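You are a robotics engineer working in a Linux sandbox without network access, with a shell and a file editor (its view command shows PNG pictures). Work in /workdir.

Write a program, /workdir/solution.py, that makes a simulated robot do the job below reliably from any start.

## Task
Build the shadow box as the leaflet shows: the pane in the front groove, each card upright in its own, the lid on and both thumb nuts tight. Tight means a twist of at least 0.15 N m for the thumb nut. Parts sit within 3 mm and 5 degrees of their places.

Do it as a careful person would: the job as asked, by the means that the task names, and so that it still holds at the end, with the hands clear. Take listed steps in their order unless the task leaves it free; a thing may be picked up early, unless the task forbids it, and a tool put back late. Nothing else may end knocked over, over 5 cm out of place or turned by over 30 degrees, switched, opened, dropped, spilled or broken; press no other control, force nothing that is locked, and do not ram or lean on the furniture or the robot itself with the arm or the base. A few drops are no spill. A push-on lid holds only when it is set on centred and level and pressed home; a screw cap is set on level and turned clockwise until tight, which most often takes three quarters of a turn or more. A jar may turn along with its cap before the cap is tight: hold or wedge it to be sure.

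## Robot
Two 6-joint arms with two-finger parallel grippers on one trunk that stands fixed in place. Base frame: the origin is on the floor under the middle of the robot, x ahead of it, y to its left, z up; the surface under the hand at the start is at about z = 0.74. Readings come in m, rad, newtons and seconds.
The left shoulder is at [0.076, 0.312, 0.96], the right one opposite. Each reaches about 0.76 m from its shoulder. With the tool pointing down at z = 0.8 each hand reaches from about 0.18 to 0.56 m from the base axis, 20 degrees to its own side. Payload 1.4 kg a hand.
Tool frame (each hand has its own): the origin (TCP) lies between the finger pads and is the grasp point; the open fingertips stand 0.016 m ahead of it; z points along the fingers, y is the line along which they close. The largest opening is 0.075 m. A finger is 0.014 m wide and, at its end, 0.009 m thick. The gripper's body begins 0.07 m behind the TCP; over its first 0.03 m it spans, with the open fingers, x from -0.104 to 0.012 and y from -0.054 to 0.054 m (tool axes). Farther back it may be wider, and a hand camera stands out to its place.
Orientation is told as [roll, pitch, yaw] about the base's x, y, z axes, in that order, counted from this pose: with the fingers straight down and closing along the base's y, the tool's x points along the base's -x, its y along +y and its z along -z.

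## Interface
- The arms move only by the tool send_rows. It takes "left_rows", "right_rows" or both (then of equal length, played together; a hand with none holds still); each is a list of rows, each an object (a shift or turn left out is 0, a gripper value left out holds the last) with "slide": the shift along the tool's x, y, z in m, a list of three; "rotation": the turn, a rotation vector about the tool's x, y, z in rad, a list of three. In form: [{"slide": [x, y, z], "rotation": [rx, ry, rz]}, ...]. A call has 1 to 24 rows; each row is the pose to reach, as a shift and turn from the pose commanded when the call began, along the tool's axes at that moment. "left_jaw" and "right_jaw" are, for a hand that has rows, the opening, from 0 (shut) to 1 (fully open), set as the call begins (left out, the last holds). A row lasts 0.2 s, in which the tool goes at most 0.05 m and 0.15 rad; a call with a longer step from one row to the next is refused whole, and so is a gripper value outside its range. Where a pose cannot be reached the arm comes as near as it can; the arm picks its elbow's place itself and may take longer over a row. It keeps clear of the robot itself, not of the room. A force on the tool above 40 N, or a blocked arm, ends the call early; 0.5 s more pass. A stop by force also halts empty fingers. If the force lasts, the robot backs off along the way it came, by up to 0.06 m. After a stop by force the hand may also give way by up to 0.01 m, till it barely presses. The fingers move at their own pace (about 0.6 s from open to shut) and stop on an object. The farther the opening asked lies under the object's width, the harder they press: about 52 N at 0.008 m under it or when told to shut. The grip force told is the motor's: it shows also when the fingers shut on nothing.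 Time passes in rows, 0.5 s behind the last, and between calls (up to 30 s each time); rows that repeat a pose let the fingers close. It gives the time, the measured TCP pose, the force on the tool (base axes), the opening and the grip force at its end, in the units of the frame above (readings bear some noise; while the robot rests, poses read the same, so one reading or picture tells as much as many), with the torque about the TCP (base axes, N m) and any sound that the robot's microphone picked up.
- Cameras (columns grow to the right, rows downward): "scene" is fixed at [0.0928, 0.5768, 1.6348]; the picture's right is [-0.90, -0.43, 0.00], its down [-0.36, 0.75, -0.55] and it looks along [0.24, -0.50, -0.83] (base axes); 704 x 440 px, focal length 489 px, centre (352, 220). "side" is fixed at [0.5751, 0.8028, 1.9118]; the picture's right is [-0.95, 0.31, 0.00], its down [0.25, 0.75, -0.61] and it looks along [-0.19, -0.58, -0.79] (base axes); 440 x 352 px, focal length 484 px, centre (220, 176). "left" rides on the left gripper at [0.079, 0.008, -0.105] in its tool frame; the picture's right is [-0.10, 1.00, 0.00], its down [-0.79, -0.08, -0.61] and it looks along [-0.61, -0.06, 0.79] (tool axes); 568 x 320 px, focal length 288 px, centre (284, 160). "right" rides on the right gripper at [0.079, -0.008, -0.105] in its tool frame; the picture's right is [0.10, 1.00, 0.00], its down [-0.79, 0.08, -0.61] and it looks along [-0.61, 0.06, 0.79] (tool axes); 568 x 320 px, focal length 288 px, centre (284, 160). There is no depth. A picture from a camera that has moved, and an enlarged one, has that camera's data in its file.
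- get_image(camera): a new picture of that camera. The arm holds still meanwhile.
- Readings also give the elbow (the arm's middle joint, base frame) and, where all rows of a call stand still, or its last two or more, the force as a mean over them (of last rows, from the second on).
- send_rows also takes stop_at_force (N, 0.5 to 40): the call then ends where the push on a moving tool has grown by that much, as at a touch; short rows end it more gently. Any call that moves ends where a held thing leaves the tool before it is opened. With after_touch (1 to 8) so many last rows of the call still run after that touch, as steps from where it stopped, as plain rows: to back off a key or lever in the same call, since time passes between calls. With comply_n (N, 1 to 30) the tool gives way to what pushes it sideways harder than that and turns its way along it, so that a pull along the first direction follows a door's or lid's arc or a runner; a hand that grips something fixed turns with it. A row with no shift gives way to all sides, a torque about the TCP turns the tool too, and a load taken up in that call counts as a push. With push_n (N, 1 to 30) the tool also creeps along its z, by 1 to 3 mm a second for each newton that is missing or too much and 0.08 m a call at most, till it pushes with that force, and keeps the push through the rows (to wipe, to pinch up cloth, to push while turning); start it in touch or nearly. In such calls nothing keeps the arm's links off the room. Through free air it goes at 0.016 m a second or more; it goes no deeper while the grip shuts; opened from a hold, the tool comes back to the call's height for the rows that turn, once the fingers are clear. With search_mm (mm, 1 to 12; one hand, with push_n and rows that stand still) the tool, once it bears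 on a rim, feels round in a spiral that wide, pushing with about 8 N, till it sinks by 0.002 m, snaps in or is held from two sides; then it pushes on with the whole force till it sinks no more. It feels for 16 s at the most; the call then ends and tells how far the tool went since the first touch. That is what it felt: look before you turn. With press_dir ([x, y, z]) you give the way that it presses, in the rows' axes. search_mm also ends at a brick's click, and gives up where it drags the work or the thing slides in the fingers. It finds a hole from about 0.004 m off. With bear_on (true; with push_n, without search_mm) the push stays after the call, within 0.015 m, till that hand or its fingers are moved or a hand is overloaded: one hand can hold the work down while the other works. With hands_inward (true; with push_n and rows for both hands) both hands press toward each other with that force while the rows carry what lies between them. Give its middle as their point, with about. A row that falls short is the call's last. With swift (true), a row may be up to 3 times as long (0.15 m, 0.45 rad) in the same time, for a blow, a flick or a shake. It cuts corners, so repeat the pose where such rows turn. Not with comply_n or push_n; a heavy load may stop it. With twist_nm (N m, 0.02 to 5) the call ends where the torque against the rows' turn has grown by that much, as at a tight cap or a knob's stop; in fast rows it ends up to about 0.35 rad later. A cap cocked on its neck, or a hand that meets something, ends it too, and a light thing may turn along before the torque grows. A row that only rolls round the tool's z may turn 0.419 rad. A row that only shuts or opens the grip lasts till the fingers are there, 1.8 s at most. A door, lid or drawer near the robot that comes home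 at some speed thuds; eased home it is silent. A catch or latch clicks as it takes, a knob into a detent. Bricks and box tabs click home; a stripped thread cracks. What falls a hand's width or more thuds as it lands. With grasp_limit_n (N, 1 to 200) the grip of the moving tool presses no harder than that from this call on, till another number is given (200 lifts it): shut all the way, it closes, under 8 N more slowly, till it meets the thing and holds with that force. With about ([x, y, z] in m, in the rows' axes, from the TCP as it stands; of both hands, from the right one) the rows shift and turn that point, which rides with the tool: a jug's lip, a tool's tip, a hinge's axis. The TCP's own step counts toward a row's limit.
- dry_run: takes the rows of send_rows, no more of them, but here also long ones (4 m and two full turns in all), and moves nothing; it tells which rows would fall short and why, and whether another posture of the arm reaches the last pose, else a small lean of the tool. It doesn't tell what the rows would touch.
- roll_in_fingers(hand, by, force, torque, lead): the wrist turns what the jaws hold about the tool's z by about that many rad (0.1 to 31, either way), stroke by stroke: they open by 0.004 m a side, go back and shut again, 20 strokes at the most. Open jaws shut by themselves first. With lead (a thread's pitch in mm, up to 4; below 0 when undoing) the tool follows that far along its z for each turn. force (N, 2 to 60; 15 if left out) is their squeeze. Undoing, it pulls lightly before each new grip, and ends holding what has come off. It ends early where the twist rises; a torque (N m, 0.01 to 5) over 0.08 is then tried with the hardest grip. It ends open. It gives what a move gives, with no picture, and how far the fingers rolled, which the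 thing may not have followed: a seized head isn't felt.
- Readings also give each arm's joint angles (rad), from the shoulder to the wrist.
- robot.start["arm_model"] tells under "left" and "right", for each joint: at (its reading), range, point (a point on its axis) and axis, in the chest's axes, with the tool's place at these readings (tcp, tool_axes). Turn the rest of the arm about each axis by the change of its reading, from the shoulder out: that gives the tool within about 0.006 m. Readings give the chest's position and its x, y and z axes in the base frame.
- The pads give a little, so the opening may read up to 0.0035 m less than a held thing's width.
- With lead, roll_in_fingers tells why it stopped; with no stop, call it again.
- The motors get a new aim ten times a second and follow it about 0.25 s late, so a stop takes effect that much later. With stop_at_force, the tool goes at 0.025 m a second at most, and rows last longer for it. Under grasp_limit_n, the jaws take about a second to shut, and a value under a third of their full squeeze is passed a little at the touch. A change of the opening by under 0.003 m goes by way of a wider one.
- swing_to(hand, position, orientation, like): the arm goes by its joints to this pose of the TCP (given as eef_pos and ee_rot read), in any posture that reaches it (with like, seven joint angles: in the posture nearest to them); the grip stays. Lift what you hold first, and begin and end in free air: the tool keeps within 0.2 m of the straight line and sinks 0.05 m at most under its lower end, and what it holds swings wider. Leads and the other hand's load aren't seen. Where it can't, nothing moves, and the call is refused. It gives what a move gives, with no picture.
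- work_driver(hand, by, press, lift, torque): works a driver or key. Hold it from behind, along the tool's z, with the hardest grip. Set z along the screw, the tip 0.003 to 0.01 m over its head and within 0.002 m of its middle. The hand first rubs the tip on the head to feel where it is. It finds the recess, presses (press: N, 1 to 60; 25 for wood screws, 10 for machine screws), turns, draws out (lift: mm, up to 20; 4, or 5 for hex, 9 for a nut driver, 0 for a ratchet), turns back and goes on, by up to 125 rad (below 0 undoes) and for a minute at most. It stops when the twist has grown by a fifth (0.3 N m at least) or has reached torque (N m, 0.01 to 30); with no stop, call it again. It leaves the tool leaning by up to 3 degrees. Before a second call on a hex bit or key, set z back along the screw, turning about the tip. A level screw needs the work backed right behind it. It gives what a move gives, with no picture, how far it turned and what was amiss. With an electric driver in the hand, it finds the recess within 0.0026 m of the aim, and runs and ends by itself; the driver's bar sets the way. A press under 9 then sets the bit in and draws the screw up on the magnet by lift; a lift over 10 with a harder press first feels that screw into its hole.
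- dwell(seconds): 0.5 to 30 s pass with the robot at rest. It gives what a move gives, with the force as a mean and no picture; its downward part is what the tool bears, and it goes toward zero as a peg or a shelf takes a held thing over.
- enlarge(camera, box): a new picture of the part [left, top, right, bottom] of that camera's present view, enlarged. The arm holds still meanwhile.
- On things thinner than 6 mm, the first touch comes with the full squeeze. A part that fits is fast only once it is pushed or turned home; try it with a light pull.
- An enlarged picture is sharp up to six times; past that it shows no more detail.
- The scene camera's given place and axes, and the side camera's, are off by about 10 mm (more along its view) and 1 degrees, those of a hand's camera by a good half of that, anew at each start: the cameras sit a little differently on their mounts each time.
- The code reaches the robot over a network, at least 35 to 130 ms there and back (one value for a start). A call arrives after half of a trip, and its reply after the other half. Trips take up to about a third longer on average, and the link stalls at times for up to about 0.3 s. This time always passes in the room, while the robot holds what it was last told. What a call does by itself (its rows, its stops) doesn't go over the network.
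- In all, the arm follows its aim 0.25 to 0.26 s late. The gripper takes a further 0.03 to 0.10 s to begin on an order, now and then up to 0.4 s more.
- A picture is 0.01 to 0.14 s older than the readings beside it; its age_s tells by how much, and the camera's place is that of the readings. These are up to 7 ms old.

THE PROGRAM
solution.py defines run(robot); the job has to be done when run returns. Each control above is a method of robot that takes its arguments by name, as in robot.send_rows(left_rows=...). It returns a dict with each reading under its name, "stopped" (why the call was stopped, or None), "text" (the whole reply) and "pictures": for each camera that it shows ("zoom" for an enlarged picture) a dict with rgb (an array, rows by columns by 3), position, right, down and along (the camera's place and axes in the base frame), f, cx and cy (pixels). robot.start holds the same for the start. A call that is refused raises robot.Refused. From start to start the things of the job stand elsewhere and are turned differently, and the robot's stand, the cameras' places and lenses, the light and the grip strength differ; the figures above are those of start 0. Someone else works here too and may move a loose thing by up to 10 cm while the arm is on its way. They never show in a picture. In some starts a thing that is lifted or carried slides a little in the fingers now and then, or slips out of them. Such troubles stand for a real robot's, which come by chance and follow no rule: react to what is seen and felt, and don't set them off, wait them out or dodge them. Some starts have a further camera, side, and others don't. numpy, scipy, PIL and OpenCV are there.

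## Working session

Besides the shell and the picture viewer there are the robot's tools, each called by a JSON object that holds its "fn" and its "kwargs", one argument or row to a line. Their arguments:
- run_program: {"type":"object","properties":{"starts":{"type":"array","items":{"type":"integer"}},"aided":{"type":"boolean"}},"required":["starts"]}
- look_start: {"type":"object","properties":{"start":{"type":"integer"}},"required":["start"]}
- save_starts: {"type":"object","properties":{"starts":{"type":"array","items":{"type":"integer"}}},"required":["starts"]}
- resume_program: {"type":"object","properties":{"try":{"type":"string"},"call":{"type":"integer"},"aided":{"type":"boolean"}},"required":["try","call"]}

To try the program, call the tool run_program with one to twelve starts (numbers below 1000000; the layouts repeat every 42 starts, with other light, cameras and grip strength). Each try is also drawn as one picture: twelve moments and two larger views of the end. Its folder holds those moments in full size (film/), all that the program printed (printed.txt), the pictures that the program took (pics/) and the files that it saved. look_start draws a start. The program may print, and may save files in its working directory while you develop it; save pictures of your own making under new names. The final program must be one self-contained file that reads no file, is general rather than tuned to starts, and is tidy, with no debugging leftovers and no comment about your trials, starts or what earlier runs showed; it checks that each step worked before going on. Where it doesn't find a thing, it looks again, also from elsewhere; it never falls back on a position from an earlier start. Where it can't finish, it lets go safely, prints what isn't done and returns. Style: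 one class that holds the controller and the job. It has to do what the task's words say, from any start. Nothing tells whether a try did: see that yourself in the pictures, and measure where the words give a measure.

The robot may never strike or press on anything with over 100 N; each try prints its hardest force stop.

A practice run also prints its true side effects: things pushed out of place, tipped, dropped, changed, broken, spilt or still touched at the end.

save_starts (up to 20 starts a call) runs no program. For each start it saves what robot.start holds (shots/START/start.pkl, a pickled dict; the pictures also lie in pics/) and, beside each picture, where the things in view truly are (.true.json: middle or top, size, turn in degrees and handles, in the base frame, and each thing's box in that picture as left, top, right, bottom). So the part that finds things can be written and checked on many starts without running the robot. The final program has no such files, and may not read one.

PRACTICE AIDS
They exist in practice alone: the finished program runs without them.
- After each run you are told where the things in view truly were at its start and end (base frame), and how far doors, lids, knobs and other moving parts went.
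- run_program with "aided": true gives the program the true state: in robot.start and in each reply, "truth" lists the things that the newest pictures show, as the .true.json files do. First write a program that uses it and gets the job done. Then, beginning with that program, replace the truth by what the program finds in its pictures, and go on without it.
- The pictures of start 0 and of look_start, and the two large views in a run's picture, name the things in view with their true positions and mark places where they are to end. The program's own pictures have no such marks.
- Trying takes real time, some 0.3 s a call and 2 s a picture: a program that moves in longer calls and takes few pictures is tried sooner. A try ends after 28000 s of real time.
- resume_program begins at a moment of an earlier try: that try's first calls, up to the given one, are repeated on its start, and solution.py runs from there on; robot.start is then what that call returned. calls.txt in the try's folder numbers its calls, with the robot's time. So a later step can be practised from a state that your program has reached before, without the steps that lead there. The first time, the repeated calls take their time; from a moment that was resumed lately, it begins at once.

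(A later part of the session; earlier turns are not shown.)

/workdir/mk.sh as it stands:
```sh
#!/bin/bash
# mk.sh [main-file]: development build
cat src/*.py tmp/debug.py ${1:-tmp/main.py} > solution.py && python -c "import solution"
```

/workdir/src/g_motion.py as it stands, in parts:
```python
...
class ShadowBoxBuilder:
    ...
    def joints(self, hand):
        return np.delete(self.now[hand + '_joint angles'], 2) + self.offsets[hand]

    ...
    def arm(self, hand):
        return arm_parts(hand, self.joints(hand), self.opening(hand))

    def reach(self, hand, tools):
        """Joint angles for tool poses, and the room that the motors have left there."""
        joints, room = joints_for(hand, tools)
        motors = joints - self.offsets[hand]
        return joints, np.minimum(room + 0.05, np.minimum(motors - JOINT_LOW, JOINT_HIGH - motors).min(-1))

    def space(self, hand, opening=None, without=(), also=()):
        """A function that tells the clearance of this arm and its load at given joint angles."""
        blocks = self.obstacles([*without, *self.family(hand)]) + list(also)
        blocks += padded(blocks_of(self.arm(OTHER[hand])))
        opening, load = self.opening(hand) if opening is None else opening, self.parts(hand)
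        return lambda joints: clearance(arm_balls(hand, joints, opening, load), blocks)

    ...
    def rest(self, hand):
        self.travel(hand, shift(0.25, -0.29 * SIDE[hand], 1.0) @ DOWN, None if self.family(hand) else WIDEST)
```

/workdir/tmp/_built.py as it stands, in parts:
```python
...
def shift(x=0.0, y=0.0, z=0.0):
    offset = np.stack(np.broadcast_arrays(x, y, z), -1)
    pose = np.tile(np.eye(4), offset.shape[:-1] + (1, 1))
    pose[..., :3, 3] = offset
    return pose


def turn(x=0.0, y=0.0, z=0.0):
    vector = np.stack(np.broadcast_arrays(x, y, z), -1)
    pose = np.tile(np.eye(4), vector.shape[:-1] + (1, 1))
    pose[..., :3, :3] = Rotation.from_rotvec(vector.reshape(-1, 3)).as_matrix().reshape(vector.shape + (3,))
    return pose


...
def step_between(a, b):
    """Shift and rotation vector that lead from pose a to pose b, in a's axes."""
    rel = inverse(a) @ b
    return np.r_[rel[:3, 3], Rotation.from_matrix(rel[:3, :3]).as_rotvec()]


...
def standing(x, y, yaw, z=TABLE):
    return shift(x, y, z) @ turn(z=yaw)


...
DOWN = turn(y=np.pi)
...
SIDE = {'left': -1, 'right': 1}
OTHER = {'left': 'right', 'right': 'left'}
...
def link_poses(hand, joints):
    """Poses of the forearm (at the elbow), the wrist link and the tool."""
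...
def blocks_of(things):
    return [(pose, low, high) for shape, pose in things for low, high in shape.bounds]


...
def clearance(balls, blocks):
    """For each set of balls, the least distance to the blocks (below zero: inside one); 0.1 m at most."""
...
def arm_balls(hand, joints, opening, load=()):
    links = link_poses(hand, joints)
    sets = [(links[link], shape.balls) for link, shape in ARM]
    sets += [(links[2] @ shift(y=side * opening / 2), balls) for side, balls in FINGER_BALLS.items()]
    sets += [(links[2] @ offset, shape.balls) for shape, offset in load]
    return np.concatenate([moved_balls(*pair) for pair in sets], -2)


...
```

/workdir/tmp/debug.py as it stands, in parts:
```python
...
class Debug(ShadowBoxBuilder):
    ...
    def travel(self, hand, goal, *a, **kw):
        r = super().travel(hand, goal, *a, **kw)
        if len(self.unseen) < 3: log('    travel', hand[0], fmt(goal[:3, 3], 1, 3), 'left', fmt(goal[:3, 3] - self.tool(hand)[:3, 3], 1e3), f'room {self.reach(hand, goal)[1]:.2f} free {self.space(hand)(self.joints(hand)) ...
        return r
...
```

```bash
cd /workdir && cat tmp/debug.py tmp/off.py tmp/main.py tmp/key.sh tmp/r1.py tmp/p1.py
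```

```text
# ================= development harness =================
import pickle, time, traceback, os
np.set_printoptions(precision=4, suppress=True, linewidth=170)
TRUE = {'box': 'box frame', 'pane': 'front pane', 'lid': 'frame lid', 'leaflet': 'shadow box leaflet', 'holder': 'card holder', 'nut': 'thumb nut'}
def fmt(a, k=1, d=1): return '[' + ' '.join(f'{x * k:.{d}f}' for x in np.ravel(a)) + ']'
def fstep(a, b):
    s = step_between(a, b); return fmt(s[:3], 1e3) + fmt(s[3:], 1 / DEG)
class Tap:
    def __init__(s, robot):
        s.r, s.start, s.Refused, s.n, s.truth, s.t, s.calls = robot, robot.start, robot.Refused, 0, [], 0, []
    def __getattr__(s, name):
        def call(**kw):
            r = getattr(s.r, name)(**kw); s.n += 1; s.t = r.get('t', s.t)
            if r.get('pictures'): s.truth = r.get('truth', [])
            s.calls.append((s.n, name, {k: (len(v) if k.endswith('rows') else v) for k, v in kw.items()}, {k: v for k, v in r.items() if k != 'pictures'}))
            if r.get('stopped') or name not in ('send_rows', 'get_image', 'enlarge') or any(w in r['text'] for w in ('out of reach', 'sound', 'heard')) or 'search_mm' in kw:
                log('  !', name, '|', ' '.join(l for l in r['text'].split('\n') if not l.startswith(('left_', 'right_', 't:', 'chest', 'truth')) and 'joints allow' not in l)[:330])
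            return r
        return call
LOG = []
def log(*a):
    LOG.append(f'{TAP.n:3d} {TAP.t:5.0f}s ' + ' '.join(str(x) for x in a))
class Debug(ShadowBoxBuilder):
    shots = 0
    def true_of(self, name):
        key = TRUE.get(name.split()[-1], name + ' card'); shape = self.things[name].shape
        mid = apply(self.pose(name), (shape.low + shape.high) / 2)
        c = [t for t in TAP.truth if t['name'] == key]
        if not c: return ''
        t = min(c, key=lambda t: np.linalg.norm(mid - t['centre']))
        return f"err {fmt(mid - t['centre'] + ([0, 0, .0095] if name == 'box' else np.zeros(3)), 1e3)} {wrap(yaw_of(self.pose(name)) / DEG - t['yaw'], 180):.1f} tilt {t.get('tilt')}"
    def look(self, hand, around=None):
        v = super().look(hand, around); v.n = TAP.n
        return v
    def find(self, name, views, guesses, *a, **kw):
        t = time.process_time(); f = super().find(name, views, guesses, *a, **kw)
        if len(views) <= 2 and not self.unseen[2:3] or len(views) > 2:
            log('  find', name, [v.n for v in views] if len(views) < 4 else len(views), f'share {f.share:.2f} n {f.count:.0f}', fstep(self.pose(name), f.pose) if name in self.things or name in SIDE else '', f'{time.process_time() - t:.1f}s')
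            parts = kw.get('parts') or self.parts(name)
            for v in views if len(views) <= 2 else (): self.draw(v, [(s, f.pose @ o) for s, o in parts], name)
        return f
    def draw(self, v, items, tag):
        im = cv2.resize(np.clip(v.image, 0, 255).astype(np.uint8)[:, :, ::-1], None, fx=1.5, fy=1.5, interpolation=cv2.INTER_CUBIC)
        for shape, pose in items:
            e = visible_edges(v, shape, pose, v.blockers + items, False, 900)
            for p, o in zip(e.pixels, e.border): cv2.circle(im, tuple(int(round(x * 16)) for x in ((p + .5) * 1.5 - .5)), 12, (0, 255, 0) if o else (255, 0, 255), -1, cv2.LINE_AA, 4)
        cv2.imwrite(f'f{v.n:03d}_{tag.replace(" ", "")}.jpg', im)
    def calibrate_joints(self, views, radius):
        r = super().calibrate_joints(views, radius); log('cal', len(r), 'of', len(views), *[fmt(self.offsets[h], 1 / DEG) for h in SIDE]); return r
    def slide(self, hand, goal, *a, **kw):
        t0 = self.tool(hand); r = super().slide(hand, goal, *a, **kw)
        if VERBOSE: log('    slide', hand[0], fmt(goal[:3, 3] - t0[:3, 3], 1e3), 'left', fstep(self.tool(hand), goal), 'F', fmt(self.now[hand + '_ft_force']), f'w {self.opening(hand) * 1e3:.1f}')
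        return r
    def travel(self, hand, goal, *a, **kw):
        r = super().travel(hand, goal, *a, **kw)
        if len(self.unseen) < 3: log('    travel', hand[0], fmt(goal[:3, 3], 1, 3), 'left', fmt(goal[:3, 3] - self.tool(hand)[:3, 3], 1e3), f'room {self.reach(hand, goal)[1]:.2f} free {self.space(hand)(self.joints(hand)) * 1e3:.0f} w {self.opening(hand) * 1e3:.1f}')
        return r
    def grasp(self, hand, name, grip):
        log('GRASP', name, hand, fmt(grip[:3, 3], 1e3, 0), f'tilt {np.degrees(np.arcsin(grip[2, 0])):.0f}'); r = super().grasp(hand, name, grip); log('  grasped', r, f'w {self.opening(hand) * 1e3:.1f}'); return r
    def shove(self, name, plan):
        log('SHOVE', name, fstep(level(self.pose(name)), plan[2])); super().shove(name, plan); log('  shoved, off', fstep(plan[2], self.pose(name)), self.true_of(name))
    def align(self, hand, name):
        r = super().align(hand, name); k = KINDS[name]
        seat = min(k.seats, key=lambda s: sum(gap(self.pose('box') @ s, self.pose(name)) * np.array([1, .05])))
        tb = [t for t in TAP.truth if t['name'] == 'box frame']; tn = [t for t in TAP.truth if t['name'] == TRUE.get(name.split()[-1], name + ' card')]; tr = ''
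        if tb and tn:
            tn = min(tn, key=lambda t: np.linalg.norm(t['centre'] - self.pose(name)[:3, 3])); B = standing(*tb[0]['centre'][:2], tb[0]['yaw'] * DEG) @ seat
            sh = self.things[name].shape; mid = (sh.low + sh.high) / 2
            tr = 'mid believed ' + fmt(apply(inverse(self.pose('box') @ seat) @ self.pose(name), mid) - mid, 1e3) + ' true ' + fmt(apply(inverse(B), tn['centre']) - mid, 1e3) + f" tilt {tn['tilt']}"
        log('  ALIGN', r, fstep(self.pose('box') @ seat, self.pose(name)), tr); return r
    def inspect(self, hand, name, seat, heights):
        r = super().inspect(hand, name, seat, heights); log('  INSPECT', name, r and fmt([r.aside, r.low, r.high], 1e3), self.truth_in_box(name, seat)); return r
    def truth_in_box(self, name, seat):
        tb = [t for t in TAP.truth if t['name'] == 'box frame']; tn = [t for t in TAP.truth if t['name'] == TRUE.get(name.split()[-1], name + ' card')]
        if not (tb and tn): return ''
        tn = min(tn, key=lambda t: np.linalg.norm(t['centre'] - self.pose(name)[:3, 3])); B = standing(*tb[0]['centre'][:2], tb[0]['yaw'] * DEG) @ seat
        sh = self.things[name].shape; mid = (sh.low + sh.high) / 2
        return 'true ' + fmt(apply(inverse(B), tn['centre']) - mid, 1e3) + f" yaw {tn['yaw']} tilt {tn['tilt']} box {tb[0]['centre'][:2]} {tb[0]['yaw']}"
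    def roll(self, hand, seat, end, *a, **kw):
        r = super().roll(hand, seat, end, *a, **kw)
        if kw: log(f'  roll {r[0]:.2f} {r[1]} w {self.opening(hand) * 1e3:.1f} F', fmt(self.now[hand + '_ft_force']), 'T', fmt(self.now[hand + '_wrist_torque'], 1, 2), self.truth_in_box(STEPS[len(self.done)], seat))
        return r
    def tighten(self, hand, seat, start):
        name = STEPS[len(self.done)]; t = self.truth_in_box(name, seat); t0 = self.tool(hand); r = super().tighten(hand, seat, start); log('  TIGHTEN', r, fstep(t0, self.tool(hand)), t); return r
    def hunt(self, name): log('HUNT', name); super().hunt(name)
    def seek(self, name, views):
        r = super().seek(name, views); log('  SEEK', name, r); return r
    def fetch(self, name): self.save('before ' + name); return super().fetch(name)
    def play(self, hand, *a, **kw):
        try: return super().play(hand, *a, **kw)
        except Slipped:
            log('SLIPPED', self.family(hand)); self.save('slipped'); TAP.get_image(camera='scene'); log([t for t in TAP.truth if self.family(hand)[0].split()[-1] in t['name']]); raise
    def save(self, tag):
        d = {k: v for k, v in vars(self).items() if k not in ('robot', 'things', 'now', 'replay')}
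        d['things'] = {n: ([k for k, s in SHAPES.items() if s is t.shape][0], t.on, t.offset) for n, t in self.things.items()}
        STATES[TAP.n] = pickle.loads(pickle.dumps(d)); log('== ', tag, f'real {time.time() - T0:.0f}s cpu {time.process_time():.0f}s')
    def restore(self, d):
        d = dict(d); self.things = {n: SimpleNamespace(shape=SHAPES[k], on=on, offset=o) for n, (k, on, o) in d.pop('things').items()}; vars(self).update(d)
    def survey(self):
        super().survey(); TAP.get_image(camera='scene')
        for n in self.things:
            if self.things[n].on is None: log(n, fmt(self.pose(n)[:3, 3], 1, 3), f'{yaw_of(self.pose(n)) / DEG:.0f}', self.true_of(n), self.family(n)[1:])
        log('wall', self.unseen[0][2][1]); self.save('survey')
STATES = {}; VERBOSE = True; RESUME = None
def run(robot):
    global TAP, T0
    TAP = Tap(robot); T0 = time.time()
    if RESUME:
        folder, call = RESUME; TAP.start = pickle.load(open(f'/workdir/runs/{folder}/start.pkl', 'rb'))
        states, calls = pickle.load(open(f'/workdir/runs/{folder}/dump.pkl', 'rb'))[:2]
        TAP.calls = [c for c in calls if c[0] <= call]; TAP.n = call; STATES.update({k: v for k, v in states.items() if k <= call})
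    pickle.dump(dict(TAP.start), open('start.pkl', 'wb'))
    try:
        b = Debug(TAP)
        if RESUME: b.restore(states[max(k for k in states if k <= call)]); b.now = [c[3] for c in TAP.calls if 'left_joint angles' in c[3]][-1]
        main(b)
    except Exception:
        log(traceback.format_exc()); print(traceback.format_exc()[-600:])
    log(f'end real {time.time() - T0:.0f}s cpu {time.process_time():.0f}s')
    open('log.txt', 'w').write('\n'.join(LOG) + '\n'); pickle.dump((STATES, TAP.calls), open('dump.pkl', 'wb'))
"""offline: rebuild builder + views from a run folder"""
import sys, glob, json, pickle, os, time
import numpy as np, cv2
from PIL import Image
src = ''.join(open(f).read() for f in sorted(glob.glob('/workdir/src/*.py'))) + open('/workdir/tmp/debug.py').read()
open('/workdir/tmp/_built.py', 'w').write(src)
exec(compile(src, '/workdir/tmp/_built.py', 'exec'))
def loadpic(path):
    d = json.load(open(path[:-4] + '.json')); d['rgb'] = np.array(Image.open(path).convert('RGB')); return d
class Replay:
    Refused = Exception
    def __init__(s, run):
        s.run = run
        s.states, s.calls = pickle.load(open(run + '/dump.pkl', 'rb'))[:2]
        n = int(run.split('start')[-1])
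        pics = sorted(glob.glob(run + '/pics/*.png'))
        s.pics = [p for p in pics if not os.path.basename(p).startswith('000_')]
        if os.path.exists(run + '/start.pkl'): s.start = pickle.load(open(run + '/start.pkl', 'rb'))
        else: s.start = pickle.load(open(f'/workdir/shots/{n}/start.pkl', 'rb'))
        s.shots = [c for c in s.calls if c[1] in ('get_image', 'enlarge')]
        s.pic_of = {c[0]: p for c, p in zip(s.shots[::-1], s.pics[::-1])}
        s.at = None
    def get_image(s, **kw):
        c = s.at; return {**c[3], 'pictures': {'x': loadpic(s.pic_of[c[0]])}}
    enlarge = get_image
def builder(run):
    global TAP, T0
    r = Replay(run); TAP = Tap(r); T0 = time.time(); b = Debug(TAP); b.replay = r
    return b
def view_at(b, n):
    r = b.replay; c = [c for c in r.shots if c[0] == n][0]; r.at = c; b.now = ([r.start] + [x[3] for x in r.calls if x[0] < n and 'left_joint angles' in x[3]])[-1]; TAP.n = n - 1
    return b.look(c[2]['camera'])
def all_views(b, upto=10 ** 9):
    return [view_at(b, c[0]) for c in b.replay.shots if c[2]['camera'] in SIDE and c[0] <= upto]
def overlay(v, items, k=1.5):
    im = cv2.resize(np.clip(v.image, 0, 255).astype(np.uint8)[:, :, ::-1], None, fx=k, fy=k, interpolation=cv2.INTER_CUBIC)
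    for shape, pose in items:
        e = visible_edges(v, shape, pose, v.arms + items, False, 900)
        for p, o in zip(e.pixels, e.border): cv2.circle(im, tuple(int(round(x * 16)) for x in ((p + .5) * k - .5)), 12, (0, 255, 0) if o else (255, 0, 255), -1, cv2.LINE_AA, 4)
    return im
def sheet(ims, cols, path='/workdir/tmp/a.png'):
    h, w = ims[0].shape[:2]; ims = [cv2.resize(i, (w, h)) for i in ims]
    ims = ims + [np.zeros_like(ims[0])] * (-len(ims) % cols)
    cv2.imwrite(path, np.vstack([np.hstack(ims[i:i + cols]) for i in range(0, len(ims), cols)]))
def flush():
    print('\n'.join(LOG)); LOG.clear()
def calibrated(s, run=None):
    b = builder(run or f'/workdir/runs/009_start{s}'); views = all_views(b)[:12]
    b.restore(pickle.load(open(f'/workdir/tmp/cal{s}.pkl', 'rb'))); b.aim_views(views)
    TAP.truth = [t for c in b.replay.shots for t in c[3].get('truth', [])]
    return b, views
def main(b):
    b.build(); log('DONE', b.done)
#!/bin/bash
# key.sh run start : key lines
grep -v "  find \|    slide \|    travel \|ALIGN True\|grasped True\|SEEK .* True" /workdir/runs/$1_start$2/log.txt | cut -c1-${3:-170}
RESUME = ('014_start19', 358)
def nutlog(b, tag):
    TAP.get_image(camera='scene')
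    n = [t for t in TAP.truth if t['name'] in ('thumb nut', 'box frame') and t['centre'][2] > .8]
    log(tag, [(t['centre'], t['yaw']) for t in n], 'tool', fmt(b.tool('right')[:3, 3], 1e3), 'F', fmt(b.now['right_ft_force']), 'T', fmt(b.now['right_wrist_torque'], 1, 2), f"w {b.opening('right')*1e3:.1f}")
def main(b):
    global VERBOSE; VERBOSE = False
    hand, name = 'right', NUTS[0]
    b.resume(hand, b.now); b.put(name, b.pose('box') @ shift(-0.08, 0, 0.125), 'box')
    b.rest('left')
    b.locate('box', [b.look(hand)])
    stud = b.pose('box') @ shift(-0.08, 0, 0.125)
    angles = np.arange(-180, 181, 5) * DEG
    tools = stud @ turn(z=angles) @ shift(z=7 * MM + FINGERTIP) @ DOWN
    j, room = b.reach(hand, tools); free = b.space(hand, 0.036, without=b.family('box'))(j)
    #log('angles', [(int(a / DEG), round(float(r), 2), round(float(f), 3)) for a, r, f in zip(angles, room, free)][::3])
    now = np.argmin([gap(b.tool(hand), t)[1] for t in tools]); log('now', angles[now] / DEG)
    a0 = 0.2; a1 = a0 - 2.6
    def roll(a, b_, opening, **kw):
        path = joints_for(hand, stud @ turn(z=np.linspace(a, b_, 40)) @ shift(z=7 * MM + FINGERTIP) @ DOWN)[0]
        return b.play(hand, b.paced(hand, path, 0.03), opening, **kw)
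    def angle(): return yaw_of(inverse(stud) @ b.tool(hand) @ inverse(DOWN))
    def off(): return fmt((inverse(stud) @ b.tool(hand))[:3, 3], 1e3)
    stops = 0
    for k in range(26):
        b.set_jaws(hand, 0.038); roll(angle(), a0, None); o1 = off()
        b.set_jaws(hand, 0); w = b.opening(hand); o2 = off()
        ok = roll(a0, a1, None, twist_nm=0.15)
        nutlog(b, f'{k} {ok} turned {wrap(a0 - angle()):.2f} {o1} {o2} {off()} w {w*1e3:.1f}'); b.save('s'); LOG.pop()
        stops += not ok
        if stops >= 3: break
exec(open('/workdir/tmp/off.py').read())
def from_truth(s, seed=0):
    global TAP
    class R: start=pickle.load(open(f'/workdir/shots/{s}/start.pkl','rb')); Refused=Exception
    TAP=Tap(R); b=Debug(TAP)
    T=[t for f in glob.glob(f'/workdir/shots/{s}/**/*.true.json',recursive=True) for t in (lambda j: j if isinstance(j,list) else j['things'])(json.load(open(f)))]
    def get(n): return [t for t in T if t['name']==n]
    st=lambda t,z=TABLE: standing(*t['centre'][:2],t['yaw']*DEG,z)
    b.put('box',st(get('box frame')[0])); b.put('studs',b.pose('box'),'box'); b.put('lid',st(get('frame lid')[0]))
    nuts=list({tuple(t['centre']):t for t in get('thumb nut')}.values())
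    for n,t in zip(NUTS,nuts+nuts): b.put(n,st(t),shape=SHAPES['nut'])
    for h,names in HOLDERS.items():
        k,t=[(k,get(n+' card')[0]) for k,n in enumerate(names) if get(n+' card')][0]
        P=st(t)@shift(y=-SLOTS[k]*MM); b.put(h,P,shape=SHAPES['holder']); b.homes[h]=P
        for n,sl in zip(names,IN_SLOTS): b.put(n,P@sl,h)
    lf=get('shadow box leaflet')
    if lf: b.put('leaflet',st(lf[0])@shift(y=-.096))
    b.unseen=[slab((-1,2),(-2,min(-.44,b.pose('pane holder')[1,3]-.17)),(0,2))]; b.table_edge=min(b.pose(n)[0,3] for n in ('lid',))-0.09
    rng=np.random.default_rng(seed+s)
    b.offsets={h:rng.normal(size=6)*np.array([.8,.6,.6,1.6,1.5,2.5])*DEG for h in SIDE}
    return b
def ps(P): return fmt(P[:2,3],1,3)+f'{yaw_of(P)/DEG:.0f}'
if __name__=='__main__' and sys.argv[0].endswith('p1.py'):
  for s in map(int,sys.argv[1:]):
    b=from_truth(s); t=time.process_time()
    print(s,'box',ps(b.pose('box')),fmt(b.box_merits(b.pose('box')[None]),1,2),*[fmt(b.holder_merits(h,b.pose(h)[None]),1,2) for h in HOLDERS])
    for r in range(3):
        did=False
        for n in (*HOLDERS,'box'):
            p=b.plan_box() if n=='box' else b.plan_holder(n)
            if p: print('   ',n,p[0],ps(b.pose(n)),'->',ps(p[2]),'grip',fmt(p[1][:3,3],1e3,0)); b.put(n,p[2]); did=True
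        if not did: break
    print('    ',' '.join(f'{n[:4]}:{h[0]}{m:.2f}' for n in (*SHEETS,'lid',*NUTS) for h,g,m in [b.choose(n)]),f'{time.process_time()-t:.0f}s',flush=True)
```

```bash
cd /workdir && tail -60 runs/019_start0/log.txt | cut -c1-260; echo; grep -n -B6 -A6 "other arm" runs/019_start11/log.txt | cut -c1-300 | head -80
```

```text
293   491s   find box [292] share 0.58 n 653 [1.6 0.8 0.4][-0.3 -0.1 -0.2] 1.0s
293   491s   find box [293] share 0.36 n 560 [-2.5 -0.4 -0.6][0.4 -0.4 -0.4] 1.1s
293   491s   find right [292, 293] share 0.55 n 122 [2.8 0.3 -1.0][0.1 -0.5 0.2] 0.2s
293   491s   ALIGN True [0.4 0.3 56.4][0.2 0.0 0.3] mid believed [0.4 0.1 56.4] true [0.5 0.0 56.0] tilt 0
294   497s     slide r [-0.2 0.4 -39.4] left [0.7 -1.2 0.4][-0.0 0.2 0.5] F [-2.2 -0.2 -0.6] w 1.8
296   500s     slide r [0.0 0.0 60.0] left [-0.4 -1.0 -2.0][-0.2 0.3 0.2] F [-0.5 -0.3 -0.2] w 16.1
298   500s   find box [297] share 0.57 n 640 [2.6 0.6 0.4][-0.4 0.4 0.3] 1.3s
298   500s   find box [298] share 0.40 n 540 [-0.2 0.8 0.9][0.2 0.1 0.7] 1.0s
298   500s   find pane [297, 298] share 0.75 n 153 [0.3 0.0 0.5][0.6 -0.3 -0.4] 0.6s
298   500s   INSPECT pane [0.6 0.1 0.8] true [0.5 0.0 0.0] yaw -88.0 tilt 0 box [0.429, 0.034] 92.0
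298   500s ==  before lid real 1126s cpu 219s
299   506s     travel r [0.434 -0.174 0.999] left [-4.3 1.9 3.3] room 0.24 free 100 w 74.7
299   506s GRASP lid left [0 5 25] tilt -20
300   508s     travel l [0.286 0.178 0.824] left [-0.2 1.2 0.0] room 0.58 free 16 w 44.2
301   508s   find lid [301] share 0.65 n 183 [0.7 -4.0 -3.7][-0.8 -0.4 -0.3] 0.1s
302   509s     slide l [3.4 1.4 -34.8] left [0.1 0.6 1.0][-0.1 -0.2 0.1] F [0.3 0.3 1.7] w 44.2
303   510s   ! send_rows | left hand out of reach, approached as far as the arm can: row 1 (row 1: the arm would meet the robot's body; short by 0.008 m and 0.0 rad)
303   510s     slide l [0.3 0.6 -25.0] left [6.6 0.5 19.2][-0.1 -0.3 0.1] F [-0.7 -0.5 1.5] w 44.2
304   512s     slide l [0.0 0.0 55.0] left [-0.4 0.3 -1.9][-0.0 0.4 -0.2] F [0.1 0.1 -1.6] w 44.2
304   512s   grasped False w 44.2
305   513s     travel r [0.434 -0.174 0.999] left [-2.8 1.3 2.8] room 0.24 free 100 w 74.7
305   513s GRASP lid left [0 5 25] tilt -20
306   514s     travel l [0.290 0.178 0.820] left [1.3 0.3 -0.7] room 0.58 free 16 w 44.2
307   514s   find lid [307] share 0.67 n 186 [0.4 0.3 0.0][0.1 -0.1 -0.0] 0.2s
308   515s     slide l [1.1 0.7 -31.7] left [0.4 0.3 0.9][0.0 0.4 0.1] F [-1.3 -0.1 0.6] w 44.2
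309   516s   ! send_rows | left hand out of reach, approached as far as the arm can: row 1 (row 1: the arm would meet the robot's body; short by 0.009 m and 0.0 rad)
309   516s     slide l [-0.1 0.3 -25.0] left [6.6 0.6 20.0][0.0 0.3 -0.0] F [0.1 -0.4 1.3] w 44.2
310   518s     slide l [0.0 0.0 55.0] left [2.0 -0.7 -1.0][0.2 -0.2 0.0] F [-1.0 0.7 -1.8] w 44.2
310   518s   grasped False w 44.2
311   519s     travel r [0.434 -0.174 0.999] left [-2.4 1.4 0.6] room 0.24 free 100 w 74.7
311   519s GRASP lid left [0 5 25] tilt -20
312   520s     travel l [0.290 0.178 0.820] left [-1.5 -1.2 -1.4] room 0.58 free 19 w 44.2
313   520s   find lid [313] share 0.67 n 182 [0.7 -0.6 0.2][-0.1 0.1 0.2] 0.2s
314   522s     slide l [-0.8 -0.5 -32.2] left [1.2 -1.1 0.3][0.4 -0.1 0.0] F [0.2 -0.5 0.2] w 44.2
315   523s   ! send_rows | left hand out of reach, approached as far as the arm can: row 1 (row 1: the arm would meet the robot's body; short by 0.006 m and 0.0 rad)
315   523s     slide l [-1.2 -0.9 -24.7] left [6.9 -1.3 17.5][0.4 -0.1 -0.1] F [0.2 0.3 1.4] w 44.2
316   524s     slide l [0.0 0.0 55.0] left [-1.3 0.6 -2.4][-0.3 -0.1 0.1] F [-0.2 -0.4 -2.0] w 44.2
316   524s   grasped False w 44.2
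317   525s     travel r [0.434 -0.174 0.999] left [-1.4 0.7 0.3] room 0.24 free 100 w 74.7
317   525s GRASP lid left [0 5 25] tilt -20
318   526s     travel l [0.291 0.179 0.821] left [-0.4 -1.0 -0.2] room 0.58 free 18 w 44.2
319   526s   find lid [319] share 0.65 n 178 [-0.5 0.1 -0.2][-0.0 0.1 -0.0] 0.2s
320   528s     slide l [-0.6 -1.4 -31.4] left [-1.5 -0.3 0.3][-0.0 -0.1 -0.0] F [-0.7 0.5 1.3] w 44.2
321   529s   ! send_rows | left hand out of reach, approached as far as the arm can: row 1 (row 1: the arm would meet the robot's body; short by 0.009 m and 0.0 rad)
321   529s     slide l [1.5 -0.5 -23.8] left [6.5 0.2 19.9][-0.0 -0.1 -0.0] F [-0.1 0.5 1.9] w 44.2
322   530s     slide l [0.0 0.0 55.0] left [-0.4 0.0 -1.2][-0.0 0.1 0.0] F [0.3 0.0 -1.3] w 44.2
322   530s   grasped False w 44.2
323   532s     travel r [0.434 -0.174 0.999] left [-0.9 0.8 -0.4] room 0.24 free 100 w 74.7
323   532s GRASP lid left [0 5 25] tilt -20
324   532s     travel l [0.290 0.178 0.820] left [0.4 0.9 -1.8] room 0.58 free 17 w 44.2
325   532s   find lid [325] share 0.67 n 183 [-0.9 -0.0 0.4][-0.0 0.0 -0.1] 0.2s
326   534s     slide l [0.3 -0.0 -32.4] left [-0.6 0.7 0.4][-0.1 -0.1 -0.0] F [-0.5 -0.5 1.3] w 44.2
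327   535s   ! send_rows | left hand out of reach, approached as far as the arm can: row 1 (row 1: the arm would meet the robot's body; short by 0.009 m and 0.0 rad)
327   535s     slide l [0.7 0.6 -24.1] left [6.5 0.9 19.4][-0.0 -0.3 -0.1] F [-0.9 1.3 1.0] w 44.2
328   536s     slide l [0.0 0.0 55.0] left [-1.3 -1.1 -0.8][-0.0 0.2 0.0] F [0.2 -0.2 -1.0] w 44.2
328   536s   grasped False w 44.2
329   538s     travel l [0.250 0.290 1.000] left [-0.6 -0.7 1.2] room 0.10 free 100 w 75.0
330   542s     travel r [0.250 -0.290 1.000] left [-5.9 3.8 2.6] room 0.14 free 100 w 74.7
330   542s DONE ['backing', 'sky', 'mountain', 'hill', 'village', 'fir', 'snow', 'pane']
330   542s end real 1174s cpu 223s

364-309   502s   find pane holder [306] share 0.71 n 317 [-1.0 -7.3 -2.2][-0.1 0.4 0.1] 0.2s
365-309   502s   find pane holder [309] share 0.52 n 313 [0.4 -6.0 -6.8][-2.0 0.8 -0.3] 0.2s
366-309   502s   SEEK pane holder True
367-309   502s   grasped False w 74.6
368-310   507s     travel r [0.228 -0.135 1.039] left [-0.9 1.5 0.1] room 0.62 free 38 w 74.8
369-310   507s GRASP pane left [-11 0 98] tilt -42
370:311   511s   ! send_rows | left hand out of reach, approached as far as the arm can: row 14 (row 14: the arm would meet the other arm; short by 0.008 m and 0.017 rad)
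371-311   511s     travel l [0.397 -0.203 0.901] left [1.1 -10.1 -4.7] room 0.38 free 8 w 34.6
372-312   511s   find pane holder [312] share 0.28 n 14 [5.2 -3.2 0.9][0.6 -0.3 0.4] 0.1s
373-312   511s   find pane holder [312] share 0.62 n 31 [3.4 6.8 2.2][0.6 -0.4 0.5] 0.3s
374-313   513s     slide l [7.6 -10.7 -34.5] left [2.4 1.1 -1.1][-0.1 0.3 -0.0] F [3.2 -4.0 -0.2] w 34.6
375-314   515s     slide l [-0.1 2.7 -24.8] left [3.2 1.2 1.9][-0.1 0.5 -0.2] F [1.0 -1.6 0.6] w 34.6
376-315   516s     slide l [0.6 1.5 -3.6] left [1.7 1.3 1.0][-0.1 0.4 -0.1] F [-0.5 1.0 -0.2] w 34.6
377-316   517s     slide l [0.9 1.1 -1.9] left [-0.4 0.4 -0.3][-0.1 0.3 -0.2] F [-1.4 2.0 -0.5] w 34.6
378-317   518s   grasped True w 1.8
379:318   520s   ! send_rows | left hand out of reach, approached as far as the arm can: row 5 (row 5: the arm would meet the other arm; short by 0.009 m and 0.0 rad)
380-318   520s     slide l [0.0 0.0 130.0] left [-48.6 0.4 -53.3][-0.1 -0.3 0.0] F [-0.5 0.5 -1.3] w 1.8
381-319   524s     travel l [0.479 0.035 0.990] left [-1.3 -2.7 -3.6] room 0.40 free 36 w 1.8
382-322   524s   find box [321] share 0.58 n 661 [2.2 2.0 -1.1][0.2 -1.1 0.2] 1.0s
383-322   524s   find box [322] share 0.55 n 214 [-1.9 -3.0 -0.0][-0.0 0.7 -0.4] 0.6s
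384-322   524s   find left [321, 322] share 0.70 n 217 [0.2 -0.1 -1.2][0.6 -0.4 -0.2] 0.1s
385-322   524s   ALIGN True [-4.4 -2.0 139.2][-1.1 -0.4 0.7] mid believed [-4.7 -1.1 139.2] true [-5.3 0.1 138.0] tilt 1
```

View /workdir/start0/pics/000_side.png

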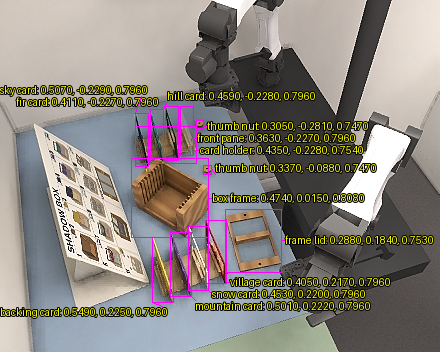

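View /workdir/start0/pics/000_scene.png

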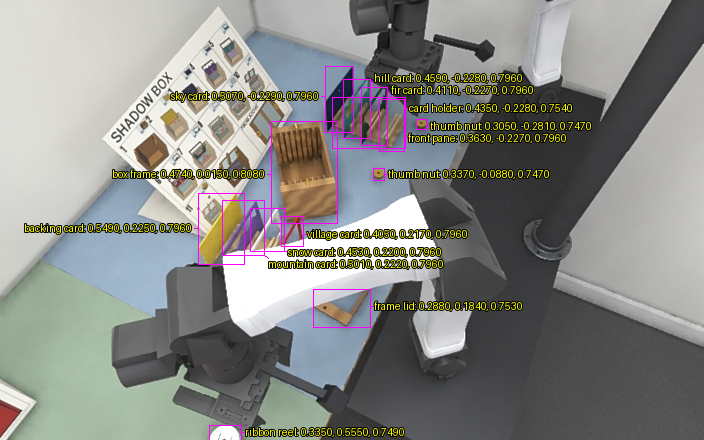

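```bash
cd /workdir && cat > tmp/m_dry.py <<'EOF'
def main(b):
    global VERBOSE; VERBOSE = False
    rng = np.random.default_rng(0); out = []
    b.unseen = []
    for h in SIDE: b.rest(h)
    def dry(hand, poses):
        origin = link_poses(hand, b.aim[hand])[2]
        rows = [{'slide': s[:3].tolist(), 'rotation': s[3:].tolist()} for s in (step_between(origin, p) for p in poses)]
        try: return TAP.r.dry_run(**{hand + '_rows': rows})['text']
        except TAP.Refused as e: return 'REFUSED ' + str(e)
    def rand(hand, xs, ys, zs):
        return standing(rng.uniform(*xs), -SIDE[hand] * rng.uniform(*ys), rng.uniform(-2.2, 2.2), rng.uniform(*zs)) @ DOWN @ turn(y=rng.uniform(-.8, .3)) @ turn(x=rng.uniform(-.2, .2))
    trunk = b.room[1:]
    n = 0
    while n < 260:
        hand = 'left' if n % 2 else 'right'
        g = rand(hand, (0.14, 0.36), (-0.02, 0.42), (0.755, 0.92)); j, room = b.reach(hand, g)
        if room < 0.08: continue
        c = clearance(arm_balls(hand, j, 0.04), trunk)
        if not -0.04 < c < 0.05: continue
        up = shift(0.06, 0, 0.08) @ g
        if b.reach(hand, up)[1] < 0.05: continue
        out.append(('body', hand, j, b.joints(OTHER[hand]), dry(hand, [up, g]))); n += 1
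    for k in range(8):
        other = 'left' if k % 2 else 'right'; hand = OTHER[other]
        b.rest(hand)
        while True:
            g = rand(other, (0.25, 0.45), (0.0, 0.15), (0.98, 1.08))
            if b.reach(other, g)[1] > 0.2 and b.space(other)(b.reach(other, g)[0]) > 0.06: break
        b.travel(other, g)
        n = 0
        while n < 35:
            g = rand(hand, (0.25, 0.5), (-0.2, 0.15), (0.85, 1.05)); j, room = b.reach(hand, g)
            if room < 0.1: continue
            c = clearance(arm_balls(hand, j, 0.075), blocks_of(b.arm(other)))
            if not 0.0 < c < 0.08: continue
            up = shift(0, -SIDE[hand] * 0.08, 0) @ g
            if b.reach(hand, up)[1] < 0.05: continue
            out.append(('arm', hand, j, b.joints(other), dry(hand, [up, g]))); n += 1
    pickle.dump(out, open('dry.pkl', 'wb'))
    print(out[0][-1][:600])
EOF
./mk.sh tmp/m_dry.py; sed -n '/before lid/,$p' runs/019_start11/log.txt | cut -c1-200 | head -70
```

```text
338   547s ==  before lid real 1150s cpu 224s
339   554s     travel r [0.390 -0.112 0.973] left [1.6 0.6 1.8] room 0.97 free 71 w 74.8
339   554s GRASP lid left [0 3 26] tilt -10
340   558s     travel l [0.283 0.161 0.824] left [2.2 -0.0 0.5] room 0.77 free 33 w 43.9
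341   558s   find lid [341] share 0.64 n 190 [-0.6 -2.9 -3.6][-0.5 0.3 -0.4] 0.2s
342   560s     slide l [4.9 -0.2 -34.2] left [-1.9 0.9 1.3][-0.3 -0.5 0.2] F [-0.2 0.2 1.0] w 43.9
343   562s     slide l [2.0 1.2 -25.0] left [-1.7 -0.3 1.1][-0.3 -0.4 0.3] F [0.1 -1.1 0.3] w 43.9
344   563s     slide l [1.8 -0.0 -0.9] left [-2.2 -0.8 0.2][-0.1 -0.4 0.2] F [-1.6 0.5 0.8] w 43.9
345   563s     slide l [2.3 -0.5 0.2] left [-0.6 0.0 -0.5][0.0 0.4 -0.1] F [0.1 0.5 1.1] w 43.9
346   565s   grasped True w 15.1
347   567s     slide l [0.0 0.0 130.0] left [2.4 -1.3 -1.4][0.1 -0.0 0.2] F [-0.3 0.6 -2.9] w 15.1
348   570s     travel l [0.435 0.024 0.935] left [-1.2 1.7 -3.3] room 0.18 free 33 w 15.1
351   571s   find box [350] share 0.52 n 552 [-0.5 0.8 0.2][0.3 -1.3 0.6] 1.0s
351   571s   find box [351] share 0.46 n 58 [1.3 1.2 -0.3][-0.3 0.3 -0.4] 0.7s
351   571s   find left [350, 351] share 0.64 n 456 [0.3 0.1 1.6][-0.5 -0.1 -0.1] 0.3s
351   571s   ALIGN True [0.5 -3.7 51.7][-0.9 0.5 0.0] mid believed [0.6 -3.5 51.7] true [-1.1 -3.0 53.0] tilt 1
352   575s     slide l [-3.1 -0.7 -30.7] left [-0.3 0.7 0.9][0.2 -0.2 -0.4] F [-0.4 -0.2 -0.4] w 15.1
353   576s     slide l [0.5 0.7 -0.9] left [-0.3 -0.3 -0.3][0.3 -0.3 -0.3] F [0.8 -0.1 -0.3] w 15.1
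354   577s     slide l [0.3 -0.3 0.4] left [-1.3 0.2 -0.7][0.3 -0.4 -0.5] F [0.8 -0.9 -0.7] w 15.1
355   578s     slide l [1.2 0.2 0.9] left [-0.3 0.0 -1.2][0.2 -0.2 -0.1] F [-1.7 1.2 -1.4] w 15.1
356   579s     slide l [0.1 0.0 1.3] left [-0.3 0.0 -1.2][0.2 -0.2 -0.1] F [-1.7 0.8 -2.5] w 15.1
358   579s   find box [357] share 0.36 n 122 [-1.9 -0.7 -0.6][0.6 0.1 0.3] 0.9s
358   579s   find box [357] share 0.36 n 122 [-2.0 -0.7 -0.7][0.6 0.1 0.3] 2.6s
358   579s   find box [358] share 0.87 n 67 [0.6 0.9 -1.0][-0.1 0.4 0.1] 0.7s
358   579s   find left [357, 358] share 0.59 n 433 [-0.3 0.1 1.6][-0.6 -0.1 -0.2] 0.4s
358   579s   ALIGN True [0.7 0.4 19.9][-0.4 -1.3 -0.1] mid believed [0.4 0.5 19.9] true [-2.0 1.0 20.0] tilt 1
359   586s     slide l [0.6 -0.2 -19.8] left [-0.3 -1.7 -0.5][0.5 0.4 0.2] F [4.1 -3.3 3.4] w 15.0
361   586s   find box [360] share 0.31 n 34 [-0.0 -6.3 -0.1][-0.3 -0.1 -2.9] 0.7s
361   586s   find box [360] share 0.18 n 20 [-15.9 -11.1 1.0][-0.0 -0.0 -6.0] 2.6s
361   586s   find box [360] share 0.10 n 22 [67.3 -21.9 -0.1][-0.3 -0.4 -7.4] 2.9s
361   586s   find box [360] share 0.10 n 22 [67.7 -22.1 -0.3][-0.3 -0.4 -7.5] 0.8s
361   586s   SEEK box False
361   586s   ALIGN False [1.9 0.0 -0.6][-0.4 -0.5 0.3] mid believed [1.8 0.1 -0.6] true [-1.0 1.0 0.0] tilt 0
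362   595s     slide l [0.0 0.0 36.7] left [1.7 0.2 -1.1][-0.4 0.6 0.1] F [-3.1 1.7 -1.6] w 15.0
363   595s   find box [363] share 0.43 n 277 [-0.1 -3.5 0.7][-0.5 -0.3 -1.2] 1.0s
363   595s   find box [363] share 0.45 n 286 [-0.3 -1.5 1.9][-0.1 -0.7 -0.4] 3.3s
364   602s     travel r [0.426 -0.185 1.006] left [-1.4 1.5 -0.2] room 0.42 free 93 w 74.8
365   603s     travel l [0.435 0.019 0.939] left [-0.2 -0.2 -0.1] room 0.13 free 33 w 15.0
368   604s   find box [367] share 0.49 n 536 [1.1 1.4 0.1][0.2 -0.3 0.4] 0.9s
368   604s   find box [368] share 0.78 n 70 [1.1 1.1 -0.9][-0.3 0.4 -0.2] 0.6s
368   604s   find left [367, 368] share 0.64 n 408 [0.4 -0.0 -1.8][0.6 0.1 -0.0] 0.4s
368   604s   ALIGN True [-2.7 -2.3 52.5][0.1 0.6 0.1] mid believed [-2.6 -2.4 52.5] true [-4.0 -1.9 54.0] tilt 0
369   608s     slide l [-2.4 2.6 -31.5] left [-1.7 1.2 -1.3][0.0 -0.3 -0.2] F [4.8 -4.0 -0.7] w 15.0
370   609s     slide l [1.4 1.2 1.5] left [-0.3 -0.1 -1.2][0.0 -0.3 0.1] F [-0.5 -0.5 -1.6] w 15.0
371   610s     slide l [0.1 -0.1 1.3] left [-0.3 -0.1 -1.2][0.0 -0.3 0.1] F [0.0 0.5 -1.5] w 15.0
372   611s     slide l [0.1 -0.1 1.3] left [0.0 1.2 -0.3][-0.1 -0.1 -0.0] F [-1.0 0.3 -1.9] w 15.0
373   612s     slide l [-0.1 1.2 0.3] left [0.6 0.4 -0.4][-0.1 -0.1 0.1] F [-0.6 0.4 -2.7] w 15.0
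375   612s   find box [374] share 0.47 n 166 [-1.8 -2.1 -0.2][0.2 0.1 -0.2] 0.9s
375   612s   find box [375] share 0.83 n 64 [0.3 0.1 -2.0][0.1 0.3 0.4] 0.7s
375   612s   find left [374, 375] share 0.49 n 331 [-0.8 0.1 3.5][-0.5 0.6 -0.2] 0.4s
375   612s   ALIGN True [0.3 0.8 19.5][0.4 -0.7 0.2] mid believed [0.1 0.7 19.5] true [-3.0 1.1 21.0] tilt 0
376   616s   ! send_rows | stopped in row 4 (left hand): the force on the tool changed by as much as was asked; the commanded pose now lies on the row's line, as far along as the tool got
376   616s     slide l [0.5 0.1 -19.5] left [1.1 -0.7 14.9][0.5 -0.1 0.1] F [-2.3 2.0 -2.8] w 15.1
378   616s   find box [377] share 0.62 n 118 [-0.5 0.1 1.8][-0.0 -0.2 -0.3] 0.7s
378   616s   find box [378] share 0.30 n 14 [0.5 -0.4 -0.1][0.1 0.1 -0.1] 0.4s
378   616s   find left [377, 378] share 0.50 n 339 [0.2 -0.2 -2.5][-0.5 -0.3 0.3] 0.3s
378   616s   ALIGN True [2.1 2.0 15.5][-0.2 -0.8 0.3] mid believed [2.0 2.0 15.5] true [-2.0 2.0 17.0] tilt 0
379   619s     slide l [0.0 0.0 20.8] left [0.2 -0.4 -3.7][-0.2 0.4 -0.1] F [0.4 -0.6 -2.7] w 15.1
380   619s   find box [380] share 0.40 n 255 [0.8 1.0 0.1][0.2 -0.3 0.4] 0.9s
380   619s   find box [380] share 0.40 n 256 [0.8 1.0 0.1][0.2 -0.3 0.5] 3.2s
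381   625s     travel r [0.425 -0.184 1.005] left [-1.4 1.7 -0.1] room 0.43 free 90 w 74.8
382   626s     travel l [0.434 0.020 0.937] left [-0.5 -1.1 0.9] room 0.15 free 32 w 15.1
385   627s   find box [384] share 0.49 n 520 [0.3 -0.3 1.7][-0.2 -0.3 -0.2] 0.9s
385   627s   find box [385] share 0.81 n 87 [1.8 -0.3 -0.8][-0.2 0.6 0.1] 0.7s
385   627s   find left [384, 385] share 0.64 n 410 [0.7 0.0 -1.3][0.8 -0.2 -0.1] 0.4s
385   627s   ALIGN True [-2.0 -0.4 49.8][-0.7 0.7 -0.2] mid believed [-1.9 -0.2 49.8] true [-3.0 0.1 51.0] tilt 1
386   631s     slide l [-0.1 1.7 -28.7] left [-1.6 0.0 -1.6][-0.1 -0.3 -0.1] F [2.6 -1.4 -1.5] w 15.0
387   632s     slide l [1.3 0.0 1.9] left [-0.9 0.4 -1.0][-0.2 -0.2 -0.0] F [-2.0 1.5 -2.7] w 15.0
388   633s     slide l [0.7 0.4 1.1] left [0.1 -0.0 -0.6][-0.2 -0.1 0.1] F [-0.5 1.1 -1.5] w 15.0
390   633s   find box [389] share 0.44 n 184 [-2.3 1.1 -1.0][0.3 -0.2 -0.1] 0.7s
```

{"fn": "run_program", "kwargs": {
  "starts": [0]
}}

```text
start 0: the program ran to its end; ended at 123 s after 558 calls; force stops 0; side effects: none; picture: runs/020_start0/film.png
truly, at the start (base frame, m): box frame middle [0.474, 0.015, 0.808], turned 128.0 degrees; front pane middle [0.363, -0.227, 0.796], turned -91.0 degrees; snow card middle [0.453, 0.22, 0.796], turned -87.0 degrees; fir card middle [0.411, -0.227, 0.796], turned -91.0 degrees; village card middle [0.405, 0.217, 0.796], turned -87.0 degrees; hill card middle [0.459, -0.228, 0.796], turned -91.0 degrees; mountain card middle [0.501, 0.222, 0.796], turned -87.0 degrees; sky card middle [0.507, -0.229, 0.796], turned -91.0 degrees; backing card middle [0.549, 0.225, 0.796], turned -87.0 degrees; frame lid middle [0.288, 0.184, 0.753], turned -95.0 degrees; thumb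 nut middle [0.337, -0.088, 0.747], turned 95.0 degrees; thumb nut middle [0.305, -0.281, 0.747], turned -4.0 degrees; ribbon reel middle [0.335, 0.555, 0.749], turned -80.0 degrees; red mailer right inner wall middle [0.343, 0.685, 0.741], turned to -0.0 degrees (shut 90.0, open 0.0); card holder middle [0.435, -0.228, 0.754], turned -91.0 degrees; red mailer right wall top middle [0.343, 0.715, 0.741], turned to -0.0 degrees (shut 90.0, open 0.0)
truly, at the end (base frame, m): box frame middle [0.474, 0.015, 0.808], turned 128.0 degrees; front pane middle [0.363, -0.227, 0.796], turned -91.0 degrees; snow card middle [0.453, 0.22, 0.796], turned -87.0 degrees; fir card middle [0.411, -0.227, 0.796], turned -91.0 degrees; village card middle [0.405, 0.217, 0.796], turned -87.0 degrees; hill card middle [0.459, -0.228, 0.796], turned -91.0 degrees; mountain card middle [0.501, 0.222, 0.796], turned -87.0 degrees; sky card middle [0.507, -0.229, 0.796], turned -91.0 degrees; backing card middle [0.549, 0.225, 0.796], turned -87.0 degrees; frame lid middle [0.288, 0.184, 0.753], turned -95.0 degrees; thumb nut middle [0.337, -0.088, 0.747], turned 95.0 degrees; thumb nut middle [0.305, -0.281, 0.747], turned -4.0 degrees; card holder middle [0.435, -0.228, 0.754], turned -91.0 degrees; card holder middle [0.477, 0.221, 0.754], turned -87.0 degrees
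truly, parts that move: red mailer right inner wall turns from 90 (shut) to 0 (open) degrees: -0 at the start, -0 to -0 on the way, -0 at the end; red mailer right wall top turns from 90 (shut) to 0 (open) degrees: -0 at the start, -0 to -0 on the way, -0 at the end
every row is in reach
```

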